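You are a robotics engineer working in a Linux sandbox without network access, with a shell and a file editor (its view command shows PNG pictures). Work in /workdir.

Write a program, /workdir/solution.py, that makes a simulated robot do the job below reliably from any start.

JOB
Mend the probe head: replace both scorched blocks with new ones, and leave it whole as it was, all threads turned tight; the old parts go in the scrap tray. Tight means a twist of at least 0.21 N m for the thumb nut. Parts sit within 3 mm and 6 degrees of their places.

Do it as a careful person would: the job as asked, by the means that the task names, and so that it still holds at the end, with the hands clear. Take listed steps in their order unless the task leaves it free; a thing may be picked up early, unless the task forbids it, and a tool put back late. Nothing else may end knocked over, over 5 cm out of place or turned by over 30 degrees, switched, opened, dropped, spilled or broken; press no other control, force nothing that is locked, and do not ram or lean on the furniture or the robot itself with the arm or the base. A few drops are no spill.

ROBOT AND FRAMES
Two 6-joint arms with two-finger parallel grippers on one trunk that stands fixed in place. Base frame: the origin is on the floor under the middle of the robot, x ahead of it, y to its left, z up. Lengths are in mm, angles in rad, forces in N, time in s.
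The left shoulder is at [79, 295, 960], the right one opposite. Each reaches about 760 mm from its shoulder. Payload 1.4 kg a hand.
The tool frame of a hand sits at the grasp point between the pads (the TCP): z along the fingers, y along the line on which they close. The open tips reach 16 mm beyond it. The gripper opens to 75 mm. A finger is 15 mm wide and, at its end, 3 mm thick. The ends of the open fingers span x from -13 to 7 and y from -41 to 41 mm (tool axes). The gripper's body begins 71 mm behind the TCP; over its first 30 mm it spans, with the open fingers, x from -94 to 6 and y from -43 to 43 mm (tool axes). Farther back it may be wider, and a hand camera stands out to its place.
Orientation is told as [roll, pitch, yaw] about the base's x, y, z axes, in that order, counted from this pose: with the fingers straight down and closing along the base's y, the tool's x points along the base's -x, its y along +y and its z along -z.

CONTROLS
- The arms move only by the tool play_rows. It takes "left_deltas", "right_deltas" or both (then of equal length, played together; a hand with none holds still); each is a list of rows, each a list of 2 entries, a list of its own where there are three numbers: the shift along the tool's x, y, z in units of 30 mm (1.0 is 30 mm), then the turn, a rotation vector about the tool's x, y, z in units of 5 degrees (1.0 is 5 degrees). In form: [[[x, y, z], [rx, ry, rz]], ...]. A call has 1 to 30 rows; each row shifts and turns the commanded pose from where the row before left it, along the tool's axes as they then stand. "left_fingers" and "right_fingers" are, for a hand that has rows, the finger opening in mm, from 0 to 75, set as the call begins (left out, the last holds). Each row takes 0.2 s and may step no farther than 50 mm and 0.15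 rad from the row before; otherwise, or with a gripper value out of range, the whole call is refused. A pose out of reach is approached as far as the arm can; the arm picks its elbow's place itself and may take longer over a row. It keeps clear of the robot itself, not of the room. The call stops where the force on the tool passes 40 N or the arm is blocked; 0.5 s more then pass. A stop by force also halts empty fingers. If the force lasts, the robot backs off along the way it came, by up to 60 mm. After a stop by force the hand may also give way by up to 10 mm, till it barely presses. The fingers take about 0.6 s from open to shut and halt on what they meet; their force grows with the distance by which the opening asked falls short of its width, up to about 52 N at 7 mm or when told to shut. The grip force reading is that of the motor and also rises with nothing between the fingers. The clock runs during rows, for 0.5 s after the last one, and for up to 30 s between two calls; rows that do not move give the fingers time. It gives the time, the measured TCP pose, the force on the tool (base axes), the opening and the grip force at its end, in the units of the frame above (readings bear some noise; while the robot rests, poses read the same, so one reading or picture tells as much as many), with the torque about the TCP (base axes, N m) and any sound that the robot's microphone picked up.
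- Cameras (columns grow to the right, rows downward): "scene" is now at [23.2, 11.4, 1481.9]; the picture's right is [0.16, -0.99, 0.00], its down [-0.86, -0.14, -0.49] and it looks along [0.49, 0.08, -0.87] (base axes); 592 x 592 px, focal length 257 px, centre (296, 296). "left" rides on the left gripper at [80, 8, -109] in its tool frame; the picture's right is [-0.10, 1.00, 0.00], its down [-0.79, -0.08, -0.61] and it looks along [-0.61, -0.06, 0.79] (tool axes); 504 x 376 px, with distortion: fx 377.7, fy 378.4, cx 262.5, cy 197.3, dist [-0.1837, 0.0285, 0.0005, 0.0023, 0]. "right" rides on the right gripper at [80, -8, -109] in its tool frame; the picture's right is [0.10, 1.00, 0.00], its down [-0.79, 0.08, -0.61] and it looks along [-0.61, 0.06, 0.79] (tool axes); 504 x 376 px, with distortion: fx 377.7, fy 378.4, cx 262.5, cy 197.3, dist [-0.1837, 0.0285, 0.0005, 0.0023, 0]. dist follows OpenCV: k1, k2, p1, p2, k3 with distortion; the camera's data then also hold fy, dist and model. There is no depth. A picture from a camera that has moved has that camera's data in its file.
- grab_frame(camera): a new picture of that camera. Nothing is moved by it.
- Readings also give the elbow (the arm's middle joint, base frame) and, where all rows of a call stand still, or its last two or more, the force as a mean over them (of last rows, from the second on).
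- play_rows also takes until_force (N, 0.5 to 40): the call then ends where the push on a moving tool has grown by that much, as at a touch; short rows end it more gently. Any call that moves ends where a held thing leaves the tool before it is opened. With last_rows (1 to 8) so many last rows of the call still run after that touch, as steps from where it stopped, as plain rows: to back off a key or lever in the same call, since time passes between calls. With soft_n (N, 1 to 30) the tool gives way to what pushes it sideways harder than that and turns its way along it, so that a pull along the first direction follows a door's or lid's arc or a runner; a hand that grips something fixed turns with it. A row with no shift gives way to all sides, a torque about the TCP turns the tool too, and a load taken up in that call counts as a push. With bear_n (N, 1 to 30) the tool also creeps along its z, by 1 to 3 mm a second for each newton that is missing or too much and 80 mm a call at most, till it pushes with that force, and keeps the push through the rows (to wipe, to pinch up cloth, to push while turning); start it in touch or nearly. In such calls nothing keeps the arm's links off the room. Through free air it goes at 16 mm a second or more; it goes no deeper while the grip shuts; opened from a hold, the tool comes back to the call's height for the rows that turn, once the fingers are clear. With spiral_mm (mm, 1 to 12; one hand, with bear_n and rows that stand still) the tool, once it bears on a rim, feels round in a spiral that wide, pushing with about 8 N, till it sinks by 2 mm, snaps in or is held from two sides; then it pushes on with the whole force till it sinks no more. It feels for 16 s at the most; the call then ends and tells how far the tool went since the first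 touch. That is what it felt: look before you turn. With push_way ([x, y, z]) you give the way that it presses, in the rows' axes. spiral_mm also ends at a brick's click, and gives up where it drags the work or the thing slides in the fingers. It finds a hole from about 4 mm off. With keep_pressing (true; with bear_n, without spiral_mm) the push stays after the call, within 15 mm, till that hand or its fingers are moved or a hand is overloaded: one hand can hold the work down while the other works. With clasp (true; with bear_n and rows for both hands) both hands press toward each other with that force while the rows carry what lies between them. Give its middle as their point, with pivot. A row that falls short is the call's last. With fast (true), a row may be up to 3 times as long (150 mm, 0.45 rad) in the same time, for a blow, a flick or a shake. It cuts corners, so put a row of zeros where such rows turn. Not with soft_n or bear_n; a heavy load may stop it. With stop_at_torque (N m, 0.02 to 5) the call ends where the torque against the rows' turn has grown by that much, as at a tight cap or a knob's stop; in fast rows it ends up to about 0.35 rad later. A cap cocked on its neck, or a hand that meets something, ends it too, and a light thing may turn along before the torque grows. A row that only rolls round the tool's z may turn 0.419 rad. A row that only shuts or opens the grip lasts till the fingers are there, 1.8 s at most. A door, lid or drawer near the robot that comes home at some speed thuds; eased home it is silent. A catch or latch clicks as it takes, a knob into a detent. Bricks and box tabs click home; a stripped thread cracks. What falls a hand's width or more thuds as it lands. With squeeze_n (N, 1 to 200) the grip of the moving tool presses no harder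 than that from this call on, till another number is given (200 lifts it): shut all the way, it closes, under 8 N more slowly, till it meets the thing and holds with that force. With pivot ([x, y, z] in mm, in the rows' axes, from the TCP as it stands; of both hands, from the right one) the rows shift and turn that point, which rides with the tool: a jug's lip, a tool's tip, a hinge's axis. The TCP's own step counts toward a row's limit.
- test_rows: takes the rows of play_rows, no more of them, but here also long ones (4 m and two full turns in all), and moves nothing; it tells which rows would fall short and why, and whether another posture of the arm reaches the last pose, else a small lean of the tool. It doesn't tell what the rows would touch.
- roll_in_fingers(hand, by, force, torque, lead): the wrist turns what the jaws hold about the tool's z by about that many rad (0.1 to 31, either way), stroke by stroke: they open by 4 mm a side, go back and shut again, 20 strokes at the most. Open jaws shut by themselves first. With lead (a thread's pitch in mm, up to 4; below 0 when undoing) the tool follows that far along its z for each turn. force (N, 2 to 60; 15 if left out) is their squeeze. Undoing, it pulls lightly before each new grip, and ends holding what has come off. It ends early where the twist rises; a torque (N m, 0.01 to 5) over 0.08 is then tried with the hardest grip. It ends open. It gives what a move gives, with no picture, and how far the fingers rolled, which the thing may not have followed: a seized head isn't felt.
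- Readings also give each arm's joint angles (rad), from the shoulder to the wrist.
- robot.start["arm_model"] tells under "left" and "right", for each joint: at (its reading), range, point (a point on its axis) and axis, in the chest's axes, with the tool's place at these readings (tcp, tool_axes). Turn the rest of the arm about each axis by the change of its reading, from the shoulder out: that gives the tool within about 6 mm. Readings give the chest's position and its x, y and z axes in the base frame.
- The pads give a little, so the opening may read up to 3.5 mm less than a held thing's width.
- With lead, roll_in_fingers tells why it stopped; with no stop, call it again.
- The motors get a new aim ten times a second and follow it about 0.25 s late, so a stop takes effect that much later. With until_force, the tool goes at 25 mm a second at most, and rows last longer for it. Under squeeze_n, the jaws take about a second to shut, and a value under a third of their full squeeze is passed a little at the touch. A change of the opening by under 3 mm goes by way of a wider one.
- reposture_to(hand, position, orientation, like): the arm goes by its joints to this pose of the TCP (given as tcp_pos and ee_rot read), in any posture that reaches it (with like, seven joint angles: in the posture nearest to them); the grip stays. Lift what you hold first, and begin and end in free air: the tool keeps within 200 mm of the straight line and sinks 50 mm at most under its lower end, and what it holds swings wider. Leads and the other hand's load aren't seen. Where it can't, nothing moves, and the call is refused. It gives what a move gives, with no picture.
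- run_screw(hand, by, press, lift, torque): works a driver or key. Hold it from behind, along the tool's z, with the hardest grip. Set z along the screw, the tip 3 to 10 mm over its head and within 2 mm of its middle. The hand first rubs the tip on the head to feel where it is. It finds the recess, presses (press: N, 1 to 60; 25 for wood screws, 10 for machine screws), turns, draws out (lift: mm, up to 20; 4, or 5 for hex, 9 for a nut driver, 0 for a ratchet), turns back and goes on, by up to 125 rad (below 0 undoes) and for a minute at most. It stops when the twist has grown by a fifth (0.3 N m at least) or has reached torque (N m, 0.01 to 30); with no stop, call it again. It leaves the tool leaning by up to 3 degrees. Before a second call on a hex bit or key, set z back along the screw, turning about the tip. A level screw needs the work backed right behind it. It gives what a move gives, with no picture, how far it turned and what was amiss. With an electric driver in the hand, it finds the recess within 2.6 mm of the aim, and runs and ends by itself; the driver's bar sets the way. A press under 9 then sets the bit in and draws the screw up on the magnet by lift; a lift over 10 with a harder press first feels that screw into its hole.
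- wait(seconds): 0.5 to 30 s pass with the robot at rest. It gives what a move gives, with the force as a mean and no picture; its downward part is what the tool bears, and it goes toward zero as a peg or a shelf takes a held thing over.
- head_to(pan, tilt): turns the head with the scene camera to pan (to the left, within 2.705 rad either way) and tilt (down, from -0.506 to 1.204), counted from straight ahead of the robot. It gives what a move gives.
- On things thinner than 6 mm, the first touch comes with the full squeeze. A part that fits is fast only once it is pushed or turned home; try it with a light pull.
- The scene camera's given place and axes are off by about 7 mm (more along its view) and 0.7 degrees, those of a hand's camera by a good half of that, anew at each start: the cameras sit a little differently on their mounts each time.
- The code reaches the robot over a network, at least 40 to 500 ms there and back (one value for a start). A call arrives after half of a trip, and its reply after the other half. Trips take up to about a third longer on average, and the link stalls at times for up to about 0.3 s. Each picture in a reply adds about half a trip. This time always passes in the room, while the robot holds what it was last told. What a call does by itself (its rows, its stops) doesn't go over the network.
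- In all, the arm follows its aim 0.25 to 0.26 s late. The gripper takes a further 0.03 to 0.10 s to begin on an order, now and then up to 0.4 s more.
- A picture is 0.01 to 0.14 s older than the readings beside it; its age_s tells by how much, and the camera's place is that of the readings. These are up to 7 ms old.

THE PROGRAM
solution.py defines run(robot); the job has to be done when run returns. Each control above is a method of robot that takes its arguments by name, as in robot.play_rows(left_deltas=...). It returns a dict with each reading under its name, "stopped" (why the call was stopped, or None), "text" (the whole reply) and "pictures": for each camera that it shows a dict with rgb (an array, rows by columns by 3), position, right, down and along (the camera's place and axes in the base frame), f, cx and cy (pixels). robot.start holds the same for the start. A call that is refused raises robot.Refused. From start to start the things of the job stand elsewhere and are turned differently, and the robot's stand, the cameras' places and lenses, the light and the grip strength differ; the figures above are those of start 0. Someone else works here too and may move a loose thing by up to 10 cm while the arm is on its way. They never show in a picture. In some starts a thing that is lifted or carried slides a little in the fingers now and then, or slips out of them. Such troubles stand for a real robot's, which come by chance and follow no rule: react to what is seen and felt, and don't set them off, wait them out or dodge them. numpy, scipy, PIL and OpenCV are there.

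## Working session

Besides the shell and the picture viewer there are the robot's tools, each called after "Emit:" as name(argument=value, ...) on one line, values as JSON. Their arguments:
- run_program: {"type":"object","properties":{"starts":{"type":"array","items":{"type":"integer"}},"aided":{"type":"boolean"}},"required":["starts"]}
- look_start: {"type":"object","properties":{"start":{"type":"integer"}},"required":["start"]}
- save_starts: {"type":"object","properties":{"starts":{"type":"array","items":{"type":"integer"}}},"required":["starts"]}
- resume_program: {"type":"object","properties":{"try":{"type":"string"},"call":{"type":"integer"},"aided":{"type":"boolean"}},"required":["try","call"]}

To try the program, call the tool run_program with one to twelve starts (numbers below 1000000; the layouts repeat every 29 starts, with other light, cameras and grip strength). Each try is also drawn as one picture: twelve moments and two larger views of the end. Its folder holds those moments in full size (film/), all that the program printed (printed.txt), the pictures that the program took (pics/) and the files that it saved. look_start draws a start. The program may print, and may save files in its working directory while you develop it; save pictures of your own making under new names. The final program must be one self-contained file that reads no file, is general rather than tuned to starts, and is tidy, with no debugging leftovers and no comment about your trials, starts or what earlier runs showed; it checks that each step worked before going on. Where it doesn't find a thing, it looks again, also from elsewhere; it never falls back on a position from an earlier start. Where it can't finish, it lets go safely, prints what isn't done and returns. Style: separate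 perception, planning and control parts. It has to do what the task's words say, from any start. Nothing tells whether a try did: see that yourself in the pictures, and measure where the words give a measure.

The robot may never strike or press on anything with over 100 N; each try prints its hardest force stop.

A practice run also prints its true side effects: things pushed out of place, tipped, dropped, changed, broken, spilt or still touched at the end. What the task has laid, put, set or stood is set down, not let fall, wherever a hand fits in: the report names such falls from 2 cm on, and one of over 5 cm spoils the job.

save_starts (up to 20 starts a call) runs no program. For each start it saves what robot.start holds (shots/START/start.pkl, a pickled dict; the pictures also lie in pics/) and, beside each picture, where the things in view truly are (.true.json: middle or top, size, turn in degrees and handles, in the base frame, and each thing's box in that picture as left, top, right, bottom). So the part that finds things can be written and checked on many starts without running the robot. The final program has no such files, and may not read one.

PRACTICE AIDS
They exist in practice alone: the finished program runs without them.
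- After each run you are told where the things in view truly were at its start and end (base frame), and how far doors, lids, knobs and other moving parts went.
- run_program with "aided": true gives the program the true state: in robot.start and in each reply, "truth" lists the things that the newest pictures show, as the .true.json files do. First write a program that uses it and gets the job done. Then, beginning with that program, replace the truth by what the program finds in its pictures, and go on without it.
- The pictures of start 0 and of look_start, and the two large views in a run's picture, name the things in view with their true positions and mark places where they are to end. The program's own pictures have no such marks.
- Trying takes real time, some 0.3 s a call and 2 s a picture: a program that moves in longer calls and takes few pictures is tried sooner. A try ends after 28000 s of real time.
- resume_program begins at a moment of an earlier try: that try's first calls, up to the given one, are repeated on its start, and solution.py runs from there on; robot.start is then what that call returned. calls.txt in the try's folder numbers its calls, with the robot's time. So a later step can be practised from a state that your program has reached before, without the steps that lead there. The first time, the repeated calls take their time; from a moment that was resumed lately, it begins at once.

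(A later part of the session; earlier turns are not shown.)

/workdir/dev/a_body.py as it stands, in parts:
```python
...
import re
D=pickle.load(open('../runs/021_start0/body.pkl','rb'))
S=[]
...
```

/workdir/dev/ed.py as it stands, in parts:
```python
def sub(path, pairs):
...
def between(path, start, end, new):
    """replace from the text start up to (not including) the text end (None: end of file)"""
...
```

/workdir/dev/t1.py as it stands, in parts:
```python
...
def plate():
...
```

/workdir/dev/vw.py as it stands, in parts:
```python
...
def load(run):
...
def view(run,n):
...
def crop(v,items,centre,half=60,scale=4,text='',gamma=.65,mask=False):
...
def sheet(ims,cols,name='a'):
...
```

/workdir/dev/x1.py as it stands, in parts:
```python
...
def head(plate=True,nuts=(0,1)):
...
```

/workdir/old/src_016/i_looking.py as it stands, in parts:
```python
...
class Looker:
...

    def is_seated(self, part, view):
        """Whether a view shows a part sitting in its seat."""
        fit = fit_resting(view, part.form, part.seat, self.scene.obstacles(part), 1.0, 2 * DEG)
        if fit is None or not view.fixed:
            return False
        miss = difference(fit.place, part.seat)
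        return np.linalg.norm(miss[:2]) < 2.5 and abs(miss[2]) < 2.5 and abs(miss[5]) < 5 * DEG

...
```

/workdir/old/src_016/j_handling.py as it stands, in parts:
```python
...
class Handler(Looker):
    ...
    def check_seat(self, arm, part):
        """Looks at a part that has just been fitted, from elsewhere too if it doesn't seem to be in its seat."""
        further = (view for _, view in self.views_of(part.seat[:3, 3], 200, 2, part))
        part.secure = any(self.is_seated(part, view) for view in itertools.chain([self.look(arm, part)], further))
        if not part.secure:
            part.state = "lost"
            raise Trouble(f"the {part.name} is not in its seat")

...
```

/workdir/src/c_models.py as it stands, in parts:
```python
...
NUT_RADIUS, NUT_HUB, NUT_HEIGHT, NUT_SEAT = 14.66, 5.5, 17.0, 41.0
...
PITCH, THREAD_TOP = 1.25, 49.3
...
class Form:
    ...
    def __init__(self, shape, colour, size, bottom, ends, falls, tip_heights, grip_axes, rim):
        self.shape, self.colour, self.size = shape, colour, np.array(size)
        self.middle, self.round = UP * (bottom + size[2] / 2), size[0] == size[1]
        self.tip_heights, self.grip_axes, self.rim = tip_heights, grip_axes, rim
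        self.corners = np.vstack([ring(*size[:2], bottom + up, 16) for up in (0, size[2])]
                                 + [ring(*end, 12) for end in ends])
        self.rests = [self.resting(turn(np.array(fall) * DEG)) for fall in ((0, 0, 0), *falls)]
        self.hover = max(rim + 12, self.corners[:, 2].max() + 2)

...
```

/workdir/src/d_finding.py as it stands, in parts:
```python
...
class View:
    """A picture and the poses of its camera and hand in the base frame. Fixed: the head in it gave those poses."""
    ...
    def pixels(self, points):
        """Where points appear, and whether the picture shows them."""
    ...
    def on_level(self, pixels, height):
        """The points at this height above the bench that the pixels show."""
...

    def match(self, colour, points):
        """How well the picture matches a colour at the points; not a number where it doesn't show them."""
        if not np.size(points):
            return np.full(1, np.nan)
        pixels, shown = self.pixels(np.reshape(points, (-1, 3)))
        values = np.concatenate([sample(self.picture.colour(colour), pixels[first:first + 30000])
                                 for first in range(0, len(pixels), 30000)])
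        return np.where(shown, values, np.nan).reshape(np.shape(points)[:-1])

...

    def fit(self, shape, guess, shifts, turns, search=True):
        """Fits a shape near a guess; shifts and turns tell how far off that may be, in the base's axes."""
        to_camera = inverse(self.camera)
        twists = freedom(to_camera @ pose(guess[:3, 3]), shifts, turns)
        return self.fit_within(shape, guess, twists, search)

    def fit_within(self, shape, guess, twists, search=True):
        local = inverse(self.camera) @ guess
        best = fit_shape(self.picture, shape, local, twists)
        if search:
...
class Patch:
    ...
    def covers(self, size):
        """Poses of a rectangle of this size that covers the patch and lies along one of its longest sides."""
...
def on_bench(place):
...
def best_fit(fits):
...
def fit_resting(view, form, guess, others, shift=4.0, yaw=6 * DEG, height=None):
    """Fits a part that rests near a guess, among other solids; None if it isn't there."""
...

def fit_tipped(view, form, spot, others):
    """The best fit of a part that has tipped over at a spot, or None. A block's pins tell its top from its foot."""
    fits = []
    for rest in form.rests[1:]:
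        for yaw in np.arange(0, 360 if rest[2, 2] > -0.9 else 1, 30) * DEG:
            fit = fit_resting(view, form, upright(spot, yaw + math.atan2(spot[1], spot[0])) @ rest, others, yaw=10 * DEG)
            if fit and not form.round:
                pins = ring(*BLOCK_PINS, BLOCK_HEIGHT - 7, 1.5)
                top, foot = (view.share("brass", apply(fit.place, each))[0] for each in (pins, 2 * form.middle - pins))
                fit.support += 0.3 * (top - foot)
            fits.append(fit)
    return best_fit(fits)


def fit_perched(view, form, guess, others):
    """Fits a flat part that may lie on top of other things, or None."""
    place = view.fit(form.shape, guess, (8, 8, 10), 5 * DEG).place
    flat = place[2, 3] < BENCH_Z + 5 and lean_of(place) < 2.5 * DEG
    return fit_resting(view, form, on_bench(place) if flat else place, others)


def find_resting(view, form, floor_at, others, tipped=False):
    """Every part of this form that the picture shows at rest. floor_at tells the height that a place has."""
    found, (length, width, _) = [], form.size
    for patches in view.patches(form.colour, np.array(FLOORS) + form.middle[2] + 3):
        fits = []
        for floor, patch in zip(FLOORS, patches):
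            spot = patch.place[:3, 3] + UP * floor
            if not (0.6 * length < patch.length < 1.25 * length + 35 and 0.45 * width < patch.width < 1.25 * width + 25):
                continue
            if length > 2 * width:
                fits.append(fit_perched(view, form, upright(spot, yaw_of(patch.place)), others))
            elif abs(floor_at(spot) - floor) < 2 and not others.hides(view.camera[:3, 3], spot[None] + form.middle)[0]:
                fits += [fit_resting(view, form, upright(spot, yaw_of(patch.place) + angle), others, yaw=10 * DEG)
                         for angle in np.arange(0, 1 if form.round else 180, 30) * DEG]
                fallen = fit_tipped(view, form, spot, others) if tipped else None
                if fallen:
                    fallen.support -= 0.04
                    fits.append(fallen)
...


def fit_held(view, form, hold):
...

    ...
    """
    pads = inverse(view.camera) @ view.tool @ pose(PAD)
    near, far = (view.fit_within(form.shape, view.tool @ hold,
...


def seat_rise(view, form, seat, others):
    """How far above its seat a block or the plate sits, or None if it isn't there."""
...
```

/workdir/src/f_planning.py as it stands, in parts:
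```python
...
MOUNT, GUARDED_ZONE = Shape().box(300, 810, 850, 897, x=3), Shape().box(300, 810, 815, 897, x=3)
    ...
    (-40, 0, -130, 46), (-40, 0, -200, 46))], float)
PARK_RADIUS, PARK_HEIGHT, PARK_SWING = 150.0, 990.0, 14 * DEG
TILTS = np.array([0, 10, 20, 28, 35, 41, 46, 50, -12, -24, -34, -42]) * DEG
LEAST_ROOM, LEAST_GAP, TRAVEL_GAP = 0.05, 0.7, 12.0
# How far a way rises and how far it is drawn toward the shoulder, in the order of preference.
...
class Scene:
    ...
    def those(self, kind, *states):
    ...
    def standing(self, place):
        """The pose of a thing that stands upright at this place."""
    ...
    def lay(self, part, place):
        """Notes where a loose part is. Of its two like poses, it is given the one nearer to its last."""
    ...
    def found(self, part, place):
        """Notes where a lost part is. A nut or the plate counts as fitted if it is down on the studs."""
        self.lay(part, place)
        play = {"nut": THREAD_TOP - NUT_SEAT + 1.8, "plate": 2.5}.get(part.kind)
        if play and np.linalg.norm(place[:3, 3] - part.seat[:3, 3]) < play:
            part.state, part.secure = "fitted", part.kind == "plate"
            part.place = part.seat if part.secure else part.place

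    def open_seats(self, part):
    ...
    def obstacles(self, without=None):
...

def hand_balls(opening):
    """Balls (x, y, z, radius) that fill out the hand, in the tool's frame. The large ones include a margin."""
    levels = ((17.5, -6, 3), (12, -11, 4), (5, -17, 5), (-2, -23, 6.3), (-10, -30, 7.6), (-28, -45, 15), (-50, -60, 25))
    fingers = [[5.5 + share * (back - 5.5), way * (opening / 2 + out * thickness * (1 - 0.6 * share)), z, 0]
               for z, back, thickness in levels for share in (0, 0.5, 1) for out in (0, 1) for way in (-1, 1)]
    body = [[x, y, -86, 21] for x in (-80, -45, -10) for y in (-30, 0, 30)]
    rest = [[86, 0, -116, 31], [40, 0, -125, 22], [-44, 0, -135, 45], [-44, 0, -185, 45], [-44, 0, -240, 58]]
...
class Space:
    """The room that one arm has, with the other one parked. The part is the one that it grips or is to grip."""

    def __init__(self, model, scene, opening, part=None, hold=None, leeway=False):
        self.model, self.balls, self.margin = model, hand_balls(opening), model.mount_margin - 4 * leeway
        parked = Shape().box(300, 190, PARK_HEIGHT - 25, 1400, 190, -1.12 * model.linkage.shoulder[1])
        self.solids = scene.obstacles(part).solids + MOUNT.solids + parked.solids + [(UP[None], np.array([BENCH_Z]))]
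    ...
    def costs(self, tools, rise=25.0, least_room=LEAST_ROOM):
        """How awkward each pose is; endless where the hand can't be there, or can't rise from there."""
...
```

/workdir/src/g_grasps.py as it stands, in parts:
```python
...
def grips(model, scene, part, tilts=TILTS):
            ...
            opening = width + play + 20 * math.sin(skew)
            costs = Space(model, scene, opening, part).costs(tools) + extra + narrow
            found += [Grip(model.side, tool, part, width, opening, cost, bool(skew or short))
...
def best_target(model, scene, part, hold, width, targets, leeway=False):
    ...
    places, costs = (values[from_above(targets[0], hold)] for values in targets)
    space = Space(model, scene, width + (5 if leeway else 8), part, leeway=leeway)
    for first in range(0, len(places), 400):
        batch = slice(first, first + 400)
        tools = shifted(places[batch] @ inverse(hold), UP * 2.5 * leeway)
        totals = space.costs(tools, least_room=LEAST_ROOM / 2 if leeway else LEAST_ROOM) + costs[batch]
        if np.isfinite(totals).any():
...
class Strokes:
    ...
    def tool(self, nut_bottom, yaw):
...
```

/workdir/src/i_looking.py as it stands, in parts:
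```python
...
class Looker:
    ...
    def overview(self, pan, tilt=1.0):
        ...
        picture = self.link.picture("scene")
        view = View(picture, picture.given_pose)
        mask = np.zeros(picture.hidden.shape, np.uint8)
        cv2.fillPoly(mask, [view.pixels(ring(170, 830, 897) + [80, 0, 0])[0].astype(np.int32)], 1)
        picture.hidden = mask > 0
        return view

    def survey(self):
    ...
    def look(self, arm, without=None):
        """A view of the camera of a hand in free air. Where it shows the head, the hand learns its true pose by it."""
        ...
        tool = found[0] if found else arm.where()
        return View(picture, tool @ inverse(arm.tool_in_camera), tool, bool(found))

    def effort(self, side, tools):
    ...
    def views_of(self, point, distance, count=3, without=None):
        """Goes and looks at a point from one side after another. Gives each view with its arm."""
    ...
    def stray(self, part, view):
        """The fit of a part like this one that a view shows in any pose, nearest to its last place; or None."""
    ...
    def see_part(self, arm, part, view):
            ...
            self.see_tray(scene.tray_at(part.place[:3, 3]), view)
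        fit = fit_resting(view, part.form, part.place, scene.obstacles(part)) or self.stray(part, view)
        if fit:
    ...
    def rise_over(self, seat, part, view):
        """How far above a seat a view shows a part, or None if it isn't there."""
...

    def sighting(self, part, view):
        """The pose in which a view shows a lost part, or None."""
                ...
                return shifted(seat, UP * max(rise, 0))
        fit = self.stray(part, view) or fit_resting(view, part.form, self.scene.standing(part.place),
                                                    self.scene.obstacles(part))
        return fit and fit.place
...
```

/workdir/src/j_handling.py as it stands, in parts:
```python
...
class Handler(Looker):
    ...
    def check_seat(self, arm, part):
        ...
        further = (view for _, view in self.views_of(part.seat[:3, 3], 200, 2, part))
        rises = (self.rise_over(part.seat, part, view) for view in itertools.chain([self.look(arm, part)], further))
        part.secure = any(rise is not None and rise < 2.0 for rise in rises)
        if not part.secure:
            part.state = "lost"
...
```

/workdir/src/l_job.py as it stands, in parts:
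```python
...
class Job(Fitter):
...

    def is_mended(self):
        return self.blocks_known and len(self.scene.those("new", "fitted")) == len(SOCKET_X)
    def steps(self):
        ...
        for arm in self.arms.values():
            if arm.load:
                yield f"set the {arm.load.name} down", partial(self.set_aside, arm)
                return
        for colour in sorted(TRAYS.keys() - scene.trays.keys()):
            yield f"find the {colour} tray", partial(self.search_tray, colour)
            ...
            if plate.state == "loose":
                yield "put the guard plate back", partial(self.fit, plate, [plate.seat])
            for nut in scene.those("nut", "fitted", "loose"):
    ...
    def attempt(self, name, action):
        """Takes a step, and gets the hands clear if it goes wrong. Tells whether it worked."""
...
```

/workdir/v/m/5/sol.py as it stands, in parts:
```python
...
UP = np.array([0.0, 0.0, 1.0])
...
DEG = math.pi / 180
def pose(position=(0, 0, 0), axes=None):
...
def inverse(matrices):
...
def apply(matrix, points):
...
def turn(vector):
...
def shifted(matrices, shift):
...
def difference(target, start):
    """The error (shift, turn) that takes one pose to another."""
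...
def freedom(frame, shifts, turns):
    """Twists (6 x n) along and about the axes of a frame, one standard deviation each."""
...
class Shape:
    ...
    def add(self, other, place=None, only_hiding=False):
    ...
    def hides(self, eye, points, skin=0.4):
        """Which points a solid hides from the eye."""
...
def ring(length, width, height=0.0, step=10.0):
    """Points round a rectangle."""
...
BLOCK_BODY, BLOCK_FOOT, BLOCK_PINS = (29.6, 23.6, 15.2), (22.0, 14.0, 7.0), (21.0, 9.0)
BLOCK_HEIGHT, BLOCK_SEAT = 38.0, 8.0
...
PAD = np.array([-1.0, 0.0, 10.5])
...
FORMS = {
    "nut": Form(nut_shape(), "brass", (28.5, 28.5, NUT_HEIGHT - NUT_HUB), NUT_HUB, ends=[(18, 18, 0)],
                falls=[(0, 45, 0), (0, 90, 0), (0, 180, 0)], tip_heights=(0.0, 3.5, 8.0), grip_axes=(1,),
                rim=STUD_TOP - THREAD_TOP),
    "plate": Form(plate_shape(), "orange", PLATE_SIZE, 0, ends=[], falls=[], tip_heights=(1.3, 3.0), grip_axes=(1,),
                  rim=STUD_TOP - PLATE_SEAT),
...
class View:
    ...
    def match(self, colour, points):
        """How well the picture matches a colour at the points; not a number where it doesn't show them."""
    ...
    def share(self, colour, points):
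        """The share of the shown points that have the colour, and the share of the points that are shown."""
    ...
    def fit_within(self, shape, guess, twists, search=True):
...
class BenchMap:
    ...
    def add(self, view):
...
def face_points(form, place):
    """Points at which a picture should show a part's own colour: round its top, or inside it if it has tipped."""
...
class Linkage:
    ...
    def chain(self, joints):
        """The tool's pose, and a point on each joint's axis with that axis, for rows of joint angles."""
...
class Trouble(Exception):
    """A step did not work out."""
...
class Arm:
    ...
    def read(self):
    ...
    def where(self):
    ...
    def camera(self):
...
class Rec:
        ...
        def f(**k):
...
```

View /workdir/v/a.png

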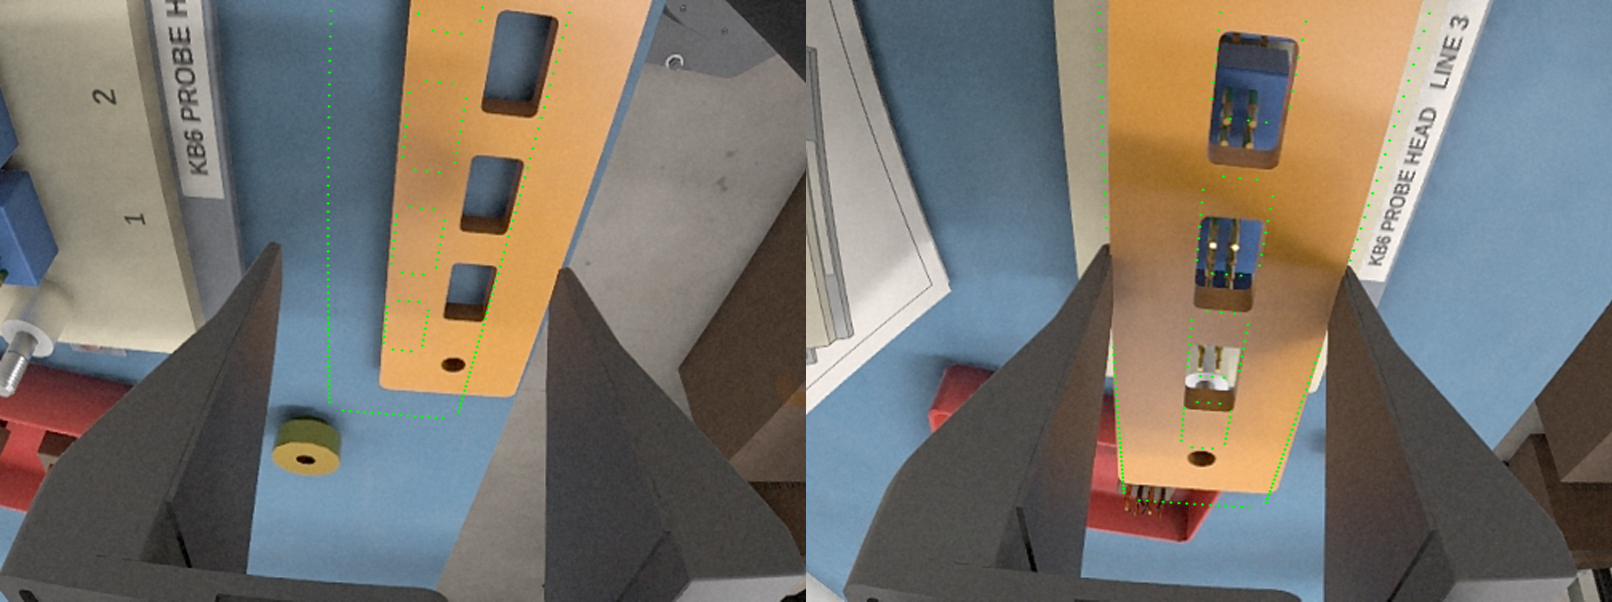

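```bash
cd /workdir/dev; grep -B1 SLID ../runs/022_start*/trace.txt | cut -c1-200 | sed 's/..\/runs\///; s/array//g' | head -60
```

```text
022_start118/trace.txt-[1479] LOOK r look_with_load<align<fit<traced fixed=True [-1.  -0.2 -1.2] [-0.16  0.03 -0.13] tilt 17
022_start118/trace.txt:      hold (([ 7.3,  0.2, -4.9]), ([-0.2, 10.5,  0.2])) SLID
--
022_start121/trace.txt-[282] LOOK r look_with_load<put_down<set_aside<fetch fixed=False [-0.1 -0.  -0.1] [ 0. -0.  0.] tilt 46
022_start121/trace.txt:      hold (([1.5, 0.1, 0.4]), ([0.1, 6. , 0. ])) SLID
--
022_start124/trace.txt-[247] LOOK r look_with_load<put_down<set_aside<fetch fixed=True [ 2.  -0.5  0.1] [0.04 0.08 0.09] tilt 41
022_start124/trace.txt:      hold (([-5.2, -0.1,  1.4]), ([  0.2, -12.6,  -0.3])) SLID
--
022_start126/trace.txt-[285] LOOK r look_with_load<put_down<set_aside<fetch fixed=True [ 1.6  1.5 -0.3] [-0.03  0.35  0.1 ] tilt 46
022_start126/trace.txt:      hold (([ 0.6, -0.2, -0.3]), ([-0. ,  3.3, -0.1])) SLID
--
022_start132/trace.txt-[218] LOOK r look_with_load<put_down<set_aside<fetch fixed=True [ 0.3  1.4 -0.3] [-0.42  0.49 -0.  ] tilt 49
022_start132/trace.txt:      hold (([ 0.5,  0.1, -0.8]), ([-0.1, -0.2,  0. ])) SLID
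--
022_start135/trace.txt-[231] LOOK r look_with_load<put_down<set_aside<fetch fixed=True [-1.7 -3.6 -2.1] [-0.3   0.86  0.3 ] tilt 35
022_start135/trace.txt:      hold (([-2. ,  0.1,  3.8]), ([ 0.3, -2.1, -0.3])) SLID
--
022_start135/trace.txt-[289] LOOK r look_with_load<put_down<set_aside<fetch fixed=False [0. 0. 0.] [0. 0. 0.] tilt 46
022_start135/trace.txt:      hold (([-12.8,  -0.2,   1.2]), ([  0.1, -18.4,  -0.2])) SLID
--
022_start139/trace.txt-[164] LOOK r look_with_load<put_down<scrap<traced fixed=False [-0.1 -0.1  0. ] [ 0.  0. -0.] tilt 0
022_start139/trace.txt:      hold (([ -3.6,   0.1, -11.8]), ([ -0.2, -20. ,   0. ])) SLID
```

```bash
cd /workdir/dev; cat > a_tmp.py <<'E'
from vw import *
ims=[]
for run,n in (('139',164),('135',289),('135',231),('124',247),('121',282),('126',285)):
    v,S,k=view('022_start'+run,n)
    form=FORMS[k['load']];hold=k['grasp']
    pads = inverse(v.camera) @ v.tool @ pose(PAD)
    near, far = (v.fit_within(form.shape, v.tool @ hold, freedom(pads, (shift, 0.5, shift), np.array([0.8, swing, 0.8]) * DEG)) for shift, swing in ((2.2, 1.0), (5.0, 10.0)))
    pins=ring(*BLOCK_PINS, BLOCK_HEIGHT - 7, 1.5)
    print(run,n,[(round(f.support,2),round(f.count),np.round(v.share(form.colour,face_points(form,f.place)),2),np.round(v.share('brass',apply(f.place,pins)),2)) for f in (near,far)])
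    ims.append(crop(v,[(form.shape,near.place,(0,255,0)),(form.shape,far.place,(0,0,255))],apply(v.tool@hold,form.middle),90,2.8 and 3,text=f'{run} {n}',gamma=.55))
sheet(ims,3)
E
python a_tmp.py
```

```text
139 164 [(0.45, 18, array([0.93, 0.83]), array([0.32, 1.  ])), (0.59, 22, array([0.58, 0.67]), array([0.18, 1.  ]))]
135 289 [(0.53, 16, array([0.  , 0.89]), array([0.25, 1.  ])), (0.63, 21, array([0.31, 0.89]), array([0.22, 1.  ]))]
135 231 [(0.63, 21, array([0.25, 0.89]), array([0.38, 1.  ])), (0.71, 24, array([0.25, 0.89]), array([0.35, 1.  ]))]
124 247 [(0.53, 17, array([0.  , 0.89]), array([0.25, 1.  ])), (0.62, 21, array([0.33, 0.83]), array([0.25, 1.  ]))]
121 282 [(0.52, 17, array([0.  , 0.83]), array([0.2, 1. ])), (0.82, 22, array([0.  , 0.89]), array([0.28, 1.  ]))]
126 285 [(0.47, 13, array([0.  , 0.89]), array([0.28, 1.  ])), (0.87, 20, array([0.  , 0.89]), array([0.35, 1.  ]))]
```

View /workdir/v/a.png

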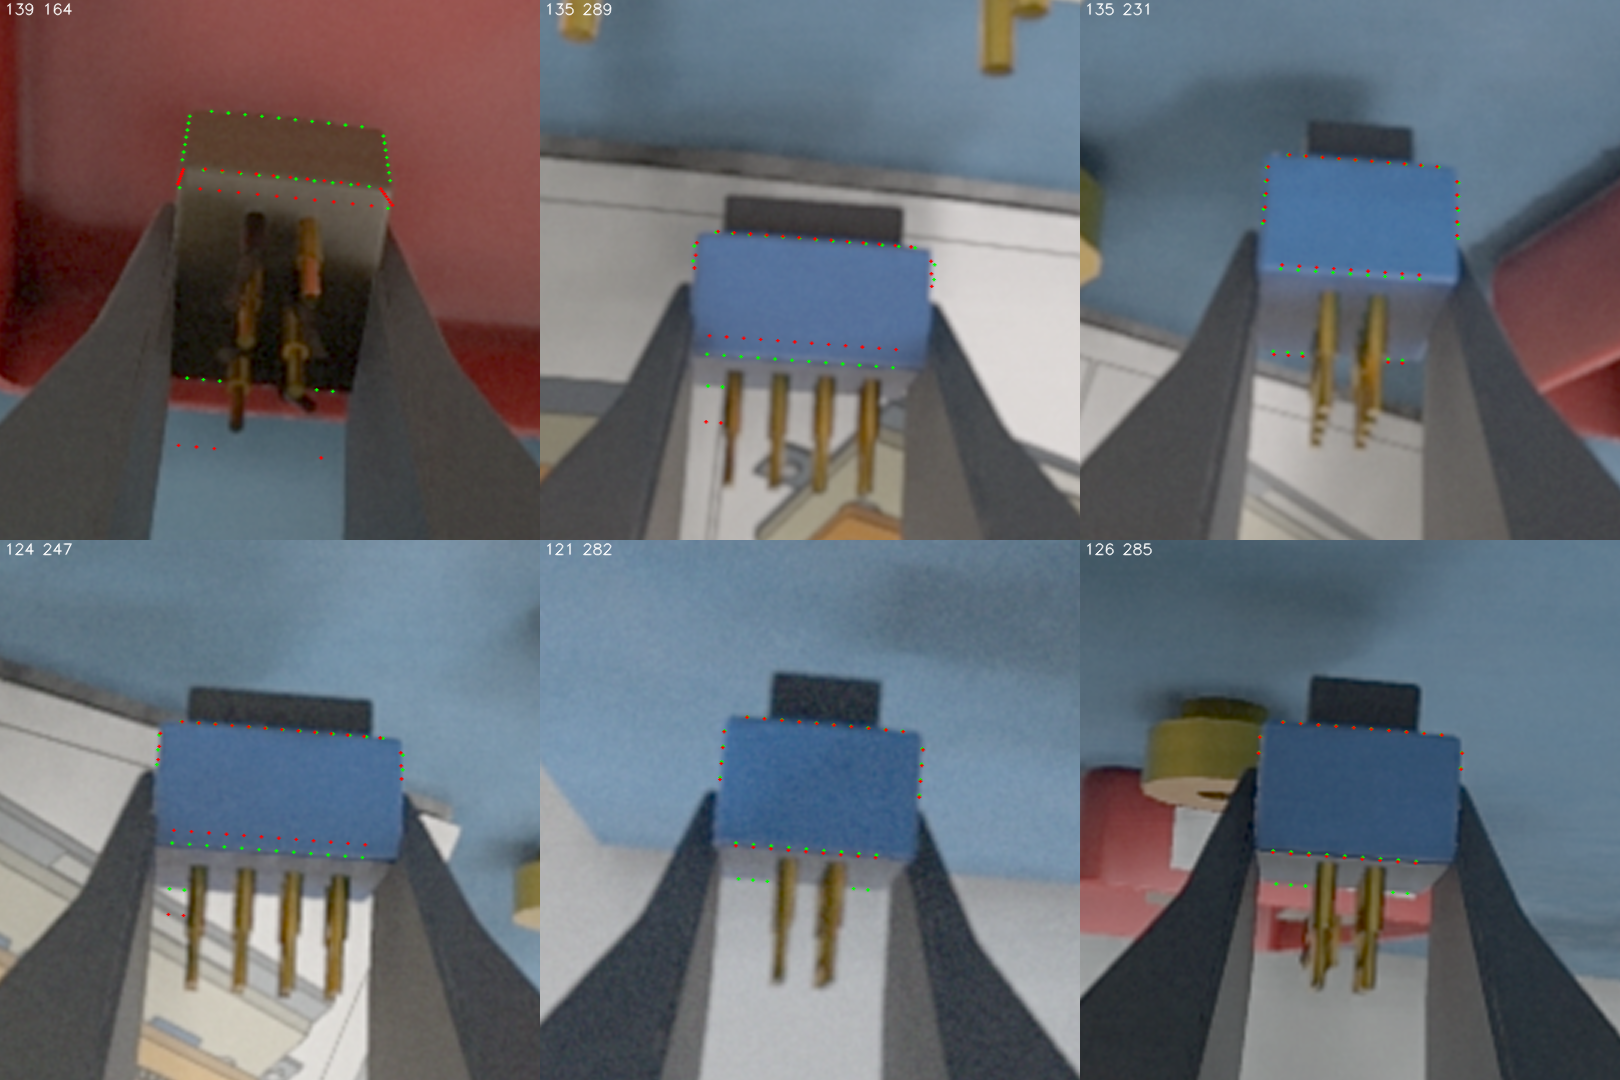

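```bash
cd /workdir/dev; cat > a_tmp.py <<'E'
import re,glob,numpy as np,pickle
from collections import Counter
rows=[]
for f in sorted(glob.glob('/workdir/runs/0[12][0-9]_start*/trace.txt')):
    L=open(f).read().split('\n');step=''
    for i,l in enumerate(L):
        if l.startswith('STEP'): step=l[5:].split(' from call')[0]
        if l.strip().startswith('hold'):
            n=re.match(r'\[(\d+)\]',L[i-1]); run=f.split('/')[-2]
            x=[float(a) for a in re.findall(r'-?\d+\.\d*',l)]
            rows.append((run,n and int(n.group(1)),step,x,'SLID' in l))
print(len(rows),Counter((r[0][:3],len(r[3])) for r in rows))
for r in rows:
    if r[0].endswith('118'): continue
    if not r[3] or np.linalg.norm(r[3][:3])>3.5 or r[4]: print(*r)
E
python a_tmp.py
```

```text
656 Counter({('022', 6): 223, ('019', 6): 201, ('016', 6): 150, ('017', 6): 60, ('018', 6): 17, ('016', 0): 3, ('017', 0): 1, ('022', 0): 1})
016_start0 260 fit the spare block 2 [] False
016_start16 121 set the right thumb nut down [] False
016_start2 281 fit the spare block 2 [] False
016_start2 587 screw the right thumb nut on tight [-2.9, 0.4, 2.4, -0.1, -5.0, -0.0] False
016_start2 759 screw the right thumb nut on tight [-3.3, 0.1, 2.2, 0.1, -4.7, -0.0] False
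016_start2 763 screw the right thumb nut on tight [-2.3, 0.4, 2.7, -0.2, -1.8, -0.1] False
017_start16 256 fit the spare block 1 [] False
017_start16 306 fit the spare block 2 [-2.9, -0.0, -2.3, 0.0, 0.2, -0.0] False
018_start2 78 stand the left thumb nut on the bench [-1.6, -0.1, 3.7, -0.0, 0.5, 0.1] False
019_start30 174 scrap the block from socket 1 [-0.7, -0.2, -4.7, 0.1, 0.5, -0.0] False
019_start33 175 scrap the block from socket 1 [3.8, 0.2, -0.4, -0.0, -0.2, 0.2] False
019_start48 207 scrap the block from socket 1 [-2.4, 0.0, -4.6, -0.1, 0.5, 0.2] False
019_start48 228 scrap the block from socket 3 [-9.8, 0.0, -4.7, -0.1, -11.9, 0.1] True
019_start50 152 take the guard plate off [-1.6, 0.3, -3.6, -0.5, 0.1, 0.0] False
019_start50 174 scrap the block from socket 1 [-1.8, -0.0, -4.5, 0.2, 0.9, -0.1] False
022_start120 176 scrap the block from socket 1 [-4.8, -0.2, -3.3, 0.2, 0.2, -0.3] False
022_start121 282 fit the spare block 2 [1.5, 0.1, 0.4, 0.1, 6.0, 0.0] True
022_start124 247 fit the spare block 1 [-5.2, -0.1, 1.4, 0.2, -12.6, -0.3] True
022_start126 285 fit the spare block 2 [0.6, -0.2, -0.3, -0.0, 3.3, -0.1] True
022_start132 218 fit the spare block 1 [0.5, 0.1, -0.8, -0.1, -0.2, 0.0] True
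022_start132 329 put the guard plate back [-0.6, 0.2, 4.9, -0.3, -0.1, 0.1] False
022_start132 333 put the guard plate back [-0.5, 0.2, 4.9, -0.1, -0.0, 0.1] False
022_start133 231 fit the spare block 2 [-5.2, 0.0, -2.8, -0.0, 0.0, 0.0] False
022_start135 231 fit the spare block 2 [-2.0, 0.1, 3.8, 0.3, -2.1, -0.3] True
022_start135 289 fit the spare block 1 [-12.8, -0.2, 1.2, 0.1, -18.4, -0.2] True
022_start139 164 scrap the block from socket 1 [-3.6, 0.1, -11.8, -0.2, -20.0, 0.0] True
022_start142 134 unscrew the right thumb nut [] False
```

```bash
cd /workdir/dev; cat > a_tmp.py <<'E'
from vw import *
rng=np.random.default_rng(0);out=[]
t=time.time()
for run in sorted(glob.glob('/workdir/runs/022_start*'))+sorted(glob.glob('/workdir/runs/019_start*')):
    if run.endswith('118'): continue
    L,N=load(run);seen=set()
    for n,k in N.items():
        if not k['load'] or 'grasp' not in k: continue
        key=(k['load'],k['grasp'].round(1).tobytes())
        if key in seen: continue
        seen.add(key)
        v,S,k=view(run,n);form=FORMS[k['load']]
        pads = inverse(v.camera) @ v.tool @ pose(PAD)
        def fits(hold): return [v.fit_within(form.shape, v.tool @ hold, freedom(pads, (shift, 0.5, shift), np.array([0.8, swing, 0.8]) * DEG)) for shift, swing in ((2.2, 1.0), (5.0, 10.0))]
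        near,far=fits(k['grasp']);ref=near.place
        def err(f): return np.linalg.norm(apply(f.place,form.middle)-apply(ref,form.middle)),np.linalg.norm(difference(f.place,ref)[3:])/DEG
        out.append((run[-12:],n,k['load'],0,0,near.support,far.support,*err(near),*err(far)))
        for d,a in ((4,0),(7,0),(3,8)):
            g=shifted(ref,UP*d);g=inverse(v.tool)@g
            g=pose(PAD)@pose([0,0,0],turn(np.array([0,a*rng.choice([-1,1])*DEG,0])))@pose(-PAD)@g
            near,far=fits(g)
            out.append((run[-12:],n,k['load'],d,a,near.support,far.support,*err(near),*err(far)))
pickle.dump(out,open('/workdir/v/held.pkl','wb'));print(len(out),time.time()-t)
E
python a_tmp.py; cat > a2_tmp.py <<'E'
import pickle,numpy as np
np.set_printoptions(suppress=True,precision=2,linewidth=200)
O=pickle.load(open('/workdir/v/held.pkl','rb'))
for kind in ('old','new','nut','plate'):
  for d,a in ((0,0),(4,0),(7,0),(3,8)):
    X=np.array([o[5:] for o in O if o[2]==kind and o[3:5]==(d,a)])
    s=f'{kind} {d} {a} n={len(X)} near sup {np.percentile(X[:,0],[5,50,95])} err {np.percentile(X[:,2],[50,90])} far sup {np.percentile(X[:,1],[5,50,95])} err {np.percentile(X[:,4],[50,90])} ang {np.percentile(X[:,5],[50,90])}'
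    for name,pick in (('old',X[:,1]>X[:,0]+.08),('new',(X[:,1]>X[:,0]+.2)&(X[:,1]>.68))):
        e=np.where(pick,X[:,4],X[:,2]);an=np.where(pick,X[:,5],X[:,3]);s+=f' | {name} {pick.sum()} bad {((e>3)|(an>6)).sum()}'
    print(s)
E
python a2_tmp.py
```

```text
996 172.89785075187683
old 0 0 n=54 near sup [0.47 0.69 0.85] err [0. 0.] far sup [0.53 0.7  0.86] err [0.74 6.68] ang [2.57 4.33] | old 4 bad 4 | new 0 bad 0
old 4 0 n=54 near sup [0.52 0.68 0.86] err [1.02 5.19] far sup [0.51 0.7  0.86] err [1.02 5.05] ang [2.24 4.23] | old 0 bad 8 | new 0 bad 8
old 7 0 n=54 near sup [0.48 0.67 0.85] err [1.64 9.82] far sup [0.5  0.7  0.86] err [1.49 9.6 ] ang [ 3.53 12.72] | old 3 bad 15 | new 0 bad 15
old 3 8 n=54 near sup [0.43 0.57 0.77] err [2.44 7.65] far sup [0.53 0.7  0.86] err [1.08 7.12] ang [2.63 6.51] | old 36 bad 15 | new 12 bad 34
new 0 0 n=69 near sup [0.53 0.81 0.87] err [0. 0.] far sup [0.63 0.81 0.87] err [0.4  1.49] ang [0.91 5.52] | old 6 bad 2 | new 3 bad 0
new 4 0 n=69 near sup [0.53 0.81 0.87] err [0.49 0.83] far sup [0.63 0.82 0.87] err [0.39 1.63] ang [0.95 5.46] | old 5 bad 3 | new 2 bad 0
new 7 0 n=69 near sup [0.52 0.8  0.86] err [0.93 1.34] far sup [0.58 0.81 0.87] err [0.42 1.91] ang [1.01 9.29] | old 2 bad 2 | new 0 bad 0
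new 3 8 n=69 near sup [0.54 0.71 0.83] err [1.41 2.53] far sup [0.66 0.82 0.87] err [0.41 1.71] ang [1.1  7.11] | old 33 bad 26 | new 2 bad 46
nut 0 0 n=85 near sup [0.64 0.78 0.83] err [0. 0.] far sup [0.63 0.78 0.83] err [0.39 0.89] ang [0.43 0.97] | old 1 bad 1 | new 0 bad 0
nut 4 0 n=85 near sup [0.63 0.77 0.83] err [0.77 1.12] far sup [0.37 0.78 0.83] err [0.43 5.94] ang [ 0.42 10.  ] | old 0 bad 1 | new 0 bad 1
nut 7 0 n=85 near sup [0.2  0.36 0.8 ] err [7.89 9.87] far sup [0.26 0.37 0.82] err [ 8.3 14.7] ang [ 7.46 17.03] | old 14 bad 55 | new 0 bad 55
nut 3 8 n=85 near sup [0.49 0.58 0.65] err [2.32 3.32] far sup [0.43 0.77 0.83] err [0.36 7.57] ang [ 0.46 17.42] | old 72 bad 15 | new 27 bad 56
plate 0 0 n=41 near sup [0.76 0.82 0.84] err [0. 0.] far sup [0.76 0.82 0.84] err [0.01 0.03] ang [0.01 0.02] | old 0 bad 0 | new 0 bad 0
plate 4 0 n=41 near sup [0.76 0.82 0.84] err [0.05 0.08] far sup [0.77 0.82 0.84] err [0.03 0.06] ang [0.17 0.39] | old 0 bad 0 | new 0 bad 0
plate 7 0 n=41 near sup [0.77 0.82 0.84] err [0.1  0.15] far sup [0.76 0.82 0.84] err [0.02 0.05] ang [0.17 0.4 ] | old 0 bad 0 | new 0 bad 0
plate 3 8 n=41 near sup [0.75 0.82 0.84] err [0.15 0.24] far sup [0.77 0.82 0.84] err [0.03 0.06] ang [0.17 0.4 ] | old 0 bad 0 | new 0 bad 0
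```

```bash
cd /workdir/dev; cat > p1.py <<'E'
from ed import *
sub('../src/f_planning.py',[
('''def hand_balls(opening):
    """Balls (x, y, z, radius) that fill out the hand, in the tool's frame. The large ones include a margin."""
    levels = ((17.5, -6, 3), (12, -11, 4), (5, -17, 5), (-2, -23, 6.3), (-10, -30, 7.6), (-28, -45, 15), (-50, -60, 25))
    fingers = [[5.5 + share * (back - 5.5), way * (opening / 2 + out * thickness * (1 - 0.6 * share)), z, 0]
               for z, back, thickness in levels for share in (0, 0.5, 1) for out in (0, 1) for way in (-1, 1)]
''','''def hand_balls(opening, width=None):
    """Balls (x, y, z, radius) that fill out the hand, in the tool's frame. The large ones include a margin.

    With a width, the fingers' edges are also there as they stand when shut on that, lest they pinch a neighbour.
    """
    fingers = [[5.5 + share * (back - 5.5), way * (opening / 2 + out * thickness * (1 - 0.6 * share)), z, 0]
               for z, back, thickness in FINGER_LEVELS for share in (0, 0.5, 1) for out in (0, 1) for way in (-1, 1)]
    if width:
        edges = np.linspace(FINGER_LEVELS[1], FINGER_LEVELS[4], 7)
        fingers += [[x, way * (width / 2 - 2), z, 1.5] for z, back, _ in edges for x in (5.5, back) for way in (-1, 1)]
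'''),
('''PARK_RADIUS, PARK_HEIGHT,''','''# Along a finger: the tool's z, how far back in x the finger spreads there, and how thick it is.
FINGER_LEVELS = ((17.5, -6, 3), (12, -11, 4), (5, -17, 5), (-2, -23, 6.3), (-10, -30, 7.6), (-28, -45, 15),
                 (-50, -60, 25))
PARK_RADIUS, PARK_HEIGHT,'''),
('''part=None, hold=None, leeway=False):
        self.model, self.balls, self.margin = model, hand_balls(opening), model.mount_margin - 4 * leeway
''','''part=None, hold=None, width=None, leeway=False):
        self.model, self.balls, self.margin = model, hand_balls(opening, width), model.mount_margin - 4 * leeway
'''),
('''        """Notes where a lost part is. A nut or the plate counts as fitted if it is down on the studs."""
        self.lay(part, place)
        play = {"nut": THREAD_TOP - NUT_SEAT + 1.8, "plate": 2.5}.get(part.kind)
        if play and np.linalg.norm(place[:3, 3] - part.seat[:3, 3]) < play:
            part.state, part.secure = "fitted", part.kind == "plate"
            part.place = part.seat if part.secure else part.place
''','''        """Notes where a lost part is. It counts as fitted if it is down in a seat, a nut anywhere on its thread."""
        self.lay(part, place)
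        play = THREAD_TOP - NUT_SEAT + 1.8 if part.kind == "nut" else SEAT_PLAY
        for seat in self.open_seats(part):
            if np.linalg.norm(place[:3, 3] - seat[:3, 3]) < play:
                part.state, part.seat, part.secure = "fitted", seat, part.kind != "nut"
                part.place = seat if part.secure else part.place
'''),
('LEAST_ROOM, LEAST_GAP, TRAVEL_GAP = 0.05, 0.7, 12.0','LEAST_ROOM, LEAST_GAP, TRAVEL_GAP, SEAT_PLAY = 0.05, 0.7, 12.0, 2.0'),
])
sub('../src/g_grasps.py',[
('costs = Space(model, scene, opening, part).costs(tools) + extra + narrow','costs = Space(model, scene, opening, part, width=width).costs(tools) + extra + narrow'),
('''    space = Space(model, scene, width + (5 if leeway else 8), part, leeway=leeway)
    for first in range(0, len(places), 400):
        batch = slice(first, first + 400)
        tools = shifted(places[batch] @ inverse(hold), UP * 2.5 * leeway)
''','''    space = Space(model, scene, width + (5 if leeway else 8), part, width=width, leeway=leeway)
    for lift, first in itertools.product((2.5, 8.0) if leeway else (0.0,), range(0, len(places), 400)):
        batch = slice(first, first + 400)
        tools = shifted(places[batch] @ inverse(hold), UP * lift)
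'''),
])
sub('../src/d_finding.py',[
('''    def match(self, colour, points):''','''    def mask(self, shape, margin):
        """Leaves out of the picture what a solid between the camera and the bench covers."""
        picture = self.picture
        grid = np.dstack(np.meshgrid(np.arange(2, picture.width, 4), np.arange(2, picture.height, 4)))
        covered = shape.hides(self.camera[:3, 3], self.on_level(grid.reshape(-1, 2), 0), -margin)
        picture.hidden |= cv2.resize(np.uint8(covered.reshape(grid.shape[:2])), (picture.width, picture.height)) > 0
        return self

    def match(self, colour, points):'''),
('''    def fit(self, shape, guess, shifts, turns, search=True):
        """Fits a shape near a guess; shifts and turns tell how far off that may be, in the base's axes."""
        to_camera = inverse(self.camera)
        twists = freedom(to_camera @ pose(guess[:3, 3]), shifts, turns)
        return self.fit_within(shape, guess, twists, search)

    def fit_within(self, shape, guess, twists, search=True):
        local = inverse(self.camera) @ guess
''','''    def fit(self, shape, guess, shifts, turns, search=True, frame=None):
        """Fits a shape near a guess. Shifts and turns tell how far off that may be, in a frame or the base's axes."""
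        to_camera = inverse(self.camera)
        twists = freedom(to_camera @ (pose(guess[:3, 3]) if frame is None else frame), shifts, turns)
        local = to_camera @ guess
'''),
('''def fit_tipped(view, form, spot, others):''','''def slid_lengthwise(form, fit, refit):
    """A long part also fits fairly well where it is off along its length: the best of the fits along that line."""
    if fit is None or not form.long:
        return fit
    best = best_fit(refit(fit.place @ pose([slide, 0, 0])) for slide in np.arange(-80, 81, 8.0))
    return best if best and best.support > fit.support + 0.05 else fit


def fit_near(view, form, guess, others):
    """Fits a part that rests about where it last was; None if it isn't there."""
    refit = partial(fit_resting, view, form, others=others)
    return slid_lengthwise(form, refit(guess), refit)


def fit_tipped(view, form, spot, others):'''),
('''    return fit_resting(view, form, on_bench(place) if flat else place, others)''','''    return fit_near(view, form, on_bench(place) if flat else place, others)'''),
('''            if length > 2 * width:
''','''            if form.long:
'''),
])
between('../src/d_finding.py','    pads = inverse(view.camera) @ view.tool @ pose(PAD)','def seat_rise','''    def refit(guess, shift=2.2, swing=1.0):
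        return view.fit(form.shape, guess, (shift, 0.5, shift), np.array([0.8, swing, 0.8]) * DEG,
                        frame=view.tool @ pose(PAD))

    near, far = refit(view.tool @ hold), refit(view.tool @ hold, 5.0, 10.0)
    slide = np.linalg.norm(apply(far.place, form.middle) - apply(view.tool @ hold, form.middle))
    fit = slid_lengthwise(form, far if far.support > max(near.support + 0.08, 0.72) and slide < 12 else near, refit)
    seen = fit.support > 0.45 and fit.count > 8
    return inverse(view.tool) @ fit.place if seen else None, seen and fit is not near


''')
sub('../src/c_models.py',[
('''        self.middle, self.round = UP * (bottom + size[2] / 2), size[0] == size[1]
''','''        self.middle, self.round, self.long = UP * (bottom + size[2] / 2), size[0] == size[1], size[0] > 2 * size[1]
''')])
sub('../src/i_looking.py',[
('''        view = View(picture, picture.given_pose)
        mask = np.zeros(picture.hidden.shape, np.uint8)
        cv2.fillPoly(mask, [view.pixels(ring(170, 830, 897) + [80, 0, 0])[0].astype(np.int32)], 1)
        picture.hidden = mask > 0
        return view
''','''        return View(picture, picture.given_pose).mask(MOUNT, 11)
'''),
('''tool, bool(found))
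''','''tool, bool(found)).mask(MOUNT, 4)
'''),
('''        fit = fit_resting(view, part.form, part.place, scene.obstacles(part)) or self.stray(part, view)''',
 '''        fit = fit_near(view, part.form, part.place, scene.obstacles(part)) or self.stray(part, view)'''),
('''fit_resting(view, part.form, self.scene.standing(part.place),
                                                    self.scene.obstacles(part))''','''fit_near(view, part.form, self.scene.standing(part.place),
                                                 self.scene.obstacles(part))'''),
('''    def sighting(self, part, view):''','''    def is_seated(self, part, view):
        rise = self.rise_over(part.seat, part, view)
        return rise is not None and rise < SEAT_PLAY

    def sighting(self, part, view):'''),
])
sub('../src/j_handling.py',[
('''        rises = (self.rise_over(part.seat, part, view) for view in itertools.chain([self.look(arm, part)], further))
        part.secure = any(rise is not None and rise < 2.0 for rise in rises)
''','''        part.secure = any(self.is_seated(part, view) for view in itertools.chain([self.look(arm, part)], further))
''')])
sub('../src/l_job.py',[
('''    def is_mended(self):''','''    def put_plate_back(self):
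        """Makes sure that a sound block is seated in each socket, and puts the plate over them."""
        unseen = self.scene.those("new", "fitted")
        for _, view in self.views_of(self.scene.head[:3, 3] + UP * 30, 210, 4):
            unseen = [block for block in unseen if not self.is_seated(block, view)]
            if not unseen:
                return self.fit(self.plate, [self.plate.seat])
        for block in unseen:
            block.state, block.secure = "lost", False
        raise Trouble(f"the {unseen[0].name} is not in its seat")

    def is_mended(self):'''),
('''partial(self.fit, plate, [plate.seat])''','''self.put_plate_back'''),
('''                yield f"set the {arm.load.name} down", partial(self.set_aside, arm)
''','''                yield f"set the {arm.load.name} down", partial(self.set_aside, arm)
                yield f"lay the {arm.load.name} down", partial(self.lay_down, arm)
'''),
('''            if arm.load:
                self.attempt(f"lay the {arm.load.name} down", partial(self.lay_down, arm))
''',''),
])
E
python p1.py; grep -n "fit_within" ../src/*.py *.py | grep -v _tmp
grep -n "TROUBLE\|STEP" ../runs/022_start120/trace.txt ../runs/022_start124/trace.txt | cut -c9-150
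```

```text
p1.py:70:        return self.fit_within(shape, guess, twists, search)
p1.py:72:    def fit_within(self, shape, guess, twists, search=True):
022_start120/trace.txt:1:STEP find the probe head and the trays from call 0 t 0.0
022_start120/trace.txt:4:STEP unscrew the left thumb nut from call 5 t 9.5
022_start120/trace.txt:72:STEP unscrew the right thumb nut from call 75 t 163.1
022_start120/trace.txt:139:STEP take the guard plate off from call 144 t 312.1
022_start120/trace.txt:156:STEP find the scorched blocks from call 161 t 335.2
022_start120/trace.txt:159:STEP scrap the block from socket 1 from call 164 t 339.1
022_start120/trace.txt:182:STEP scrap the block from socket 3 from call 186 t 371.0
022_start120/trace.txt:188:TROUBLE the fingers met something on their way down to the block from socket 3
022_start120/trace.txt:190:STEP scrap the block from socket 3 from call 193 t 382.1
022_start120/trace.txt:213:STEP find the spare blocks from call 214 t 406.9
022_start120/trace.txt:217:STEP fit the spare block 1 from call 217 t 412.8
022_start120/trace.txt:275:STEP fit the spare block 2 from call 273 t 491.4
022_start120/trace.txt:306:TROUBLE the spare block 2 slipped out of the fingers
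022_start120/trace.txt:307:STEP find the spare block 2 from call 302 t 548.7
022_start120/trace.txt:317:STEP stand the spare block 2 on the bench from call 308 t 560.7
022_start120/trace.txt:339:STEP fit the spare block 2 from call 329 t 602.6
022_start120/trace.txt:377:STEP put the guard plate back from call 367 t 654.3
022_start120/trace.txt:417:STEP screw the left thumb nut on tight from call 406 t 697.4
022_start120/trace.txt:496:STEP screw the right thumb nut on tight from call 486 t 858.3
022_start120/trace.txt:570:STEP park the left arm from call 559 t 1003.5
022_start120/trace.txt:571:STEP park the right arm from call 559 t 1003.5
022_start124/trace.txt:1:STEP find the probe head and the trays from call 0 t 0.0
022_start124/trace.txt:4:STEP unscrew the left thumb nut from call 5 t 9.7
022_start124/trace.txt:70:STEP unscrew the right thumb nut from call 72 t 155.3
022_start124/trace.txt:166:STEP take the guard plate off from call 167 t 355.1
022_start124/trace.txt:183:STEP find the scorched blocks from call 184 t 377.9
022_start124/trace.txt:186:STEP scrap the block from socket 1 from call 187 t 383.0
022_start124/trace.txt:208:STEP scrap the block from socket 3 from call 207 t 411.8
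022_start124/trace.txt:230:STEP find the spare blocks from call 227 t 440.6
022_start124/trace.txt:239:STEP fit the spare block 1 from call 237 t 457.9
022_start124/trace.txt:294:STEP fit the spare block 2 from call 291 t 537.9
022_start124/trace.txt:300:TROUBLE no hand can take the spare block 2 to its place
022_start124/trace.txt:302:STEP stand the spare block 2 on the bench from call 296 t 555.2
022_start124/trace.txt:326:STEP fit the spare block 2 from call 318 t 588.7
022_start124/trace.txt:385:STEP put the guard plate back from call 376 t 673.4
022_start124/trace.txt:425:STEP screw the left thumb nut on tight from call 415 t 716.1
022_start124/trace.txt:499:STEP screw the right thumb nut on tight from call 488 t 862.8
022_start124/trace.txt:608:STEP park the left arm from call 596 t 1086.6
022_start124/trace.txt:610:STEP park the right arm from call 597 t 1091.3
```

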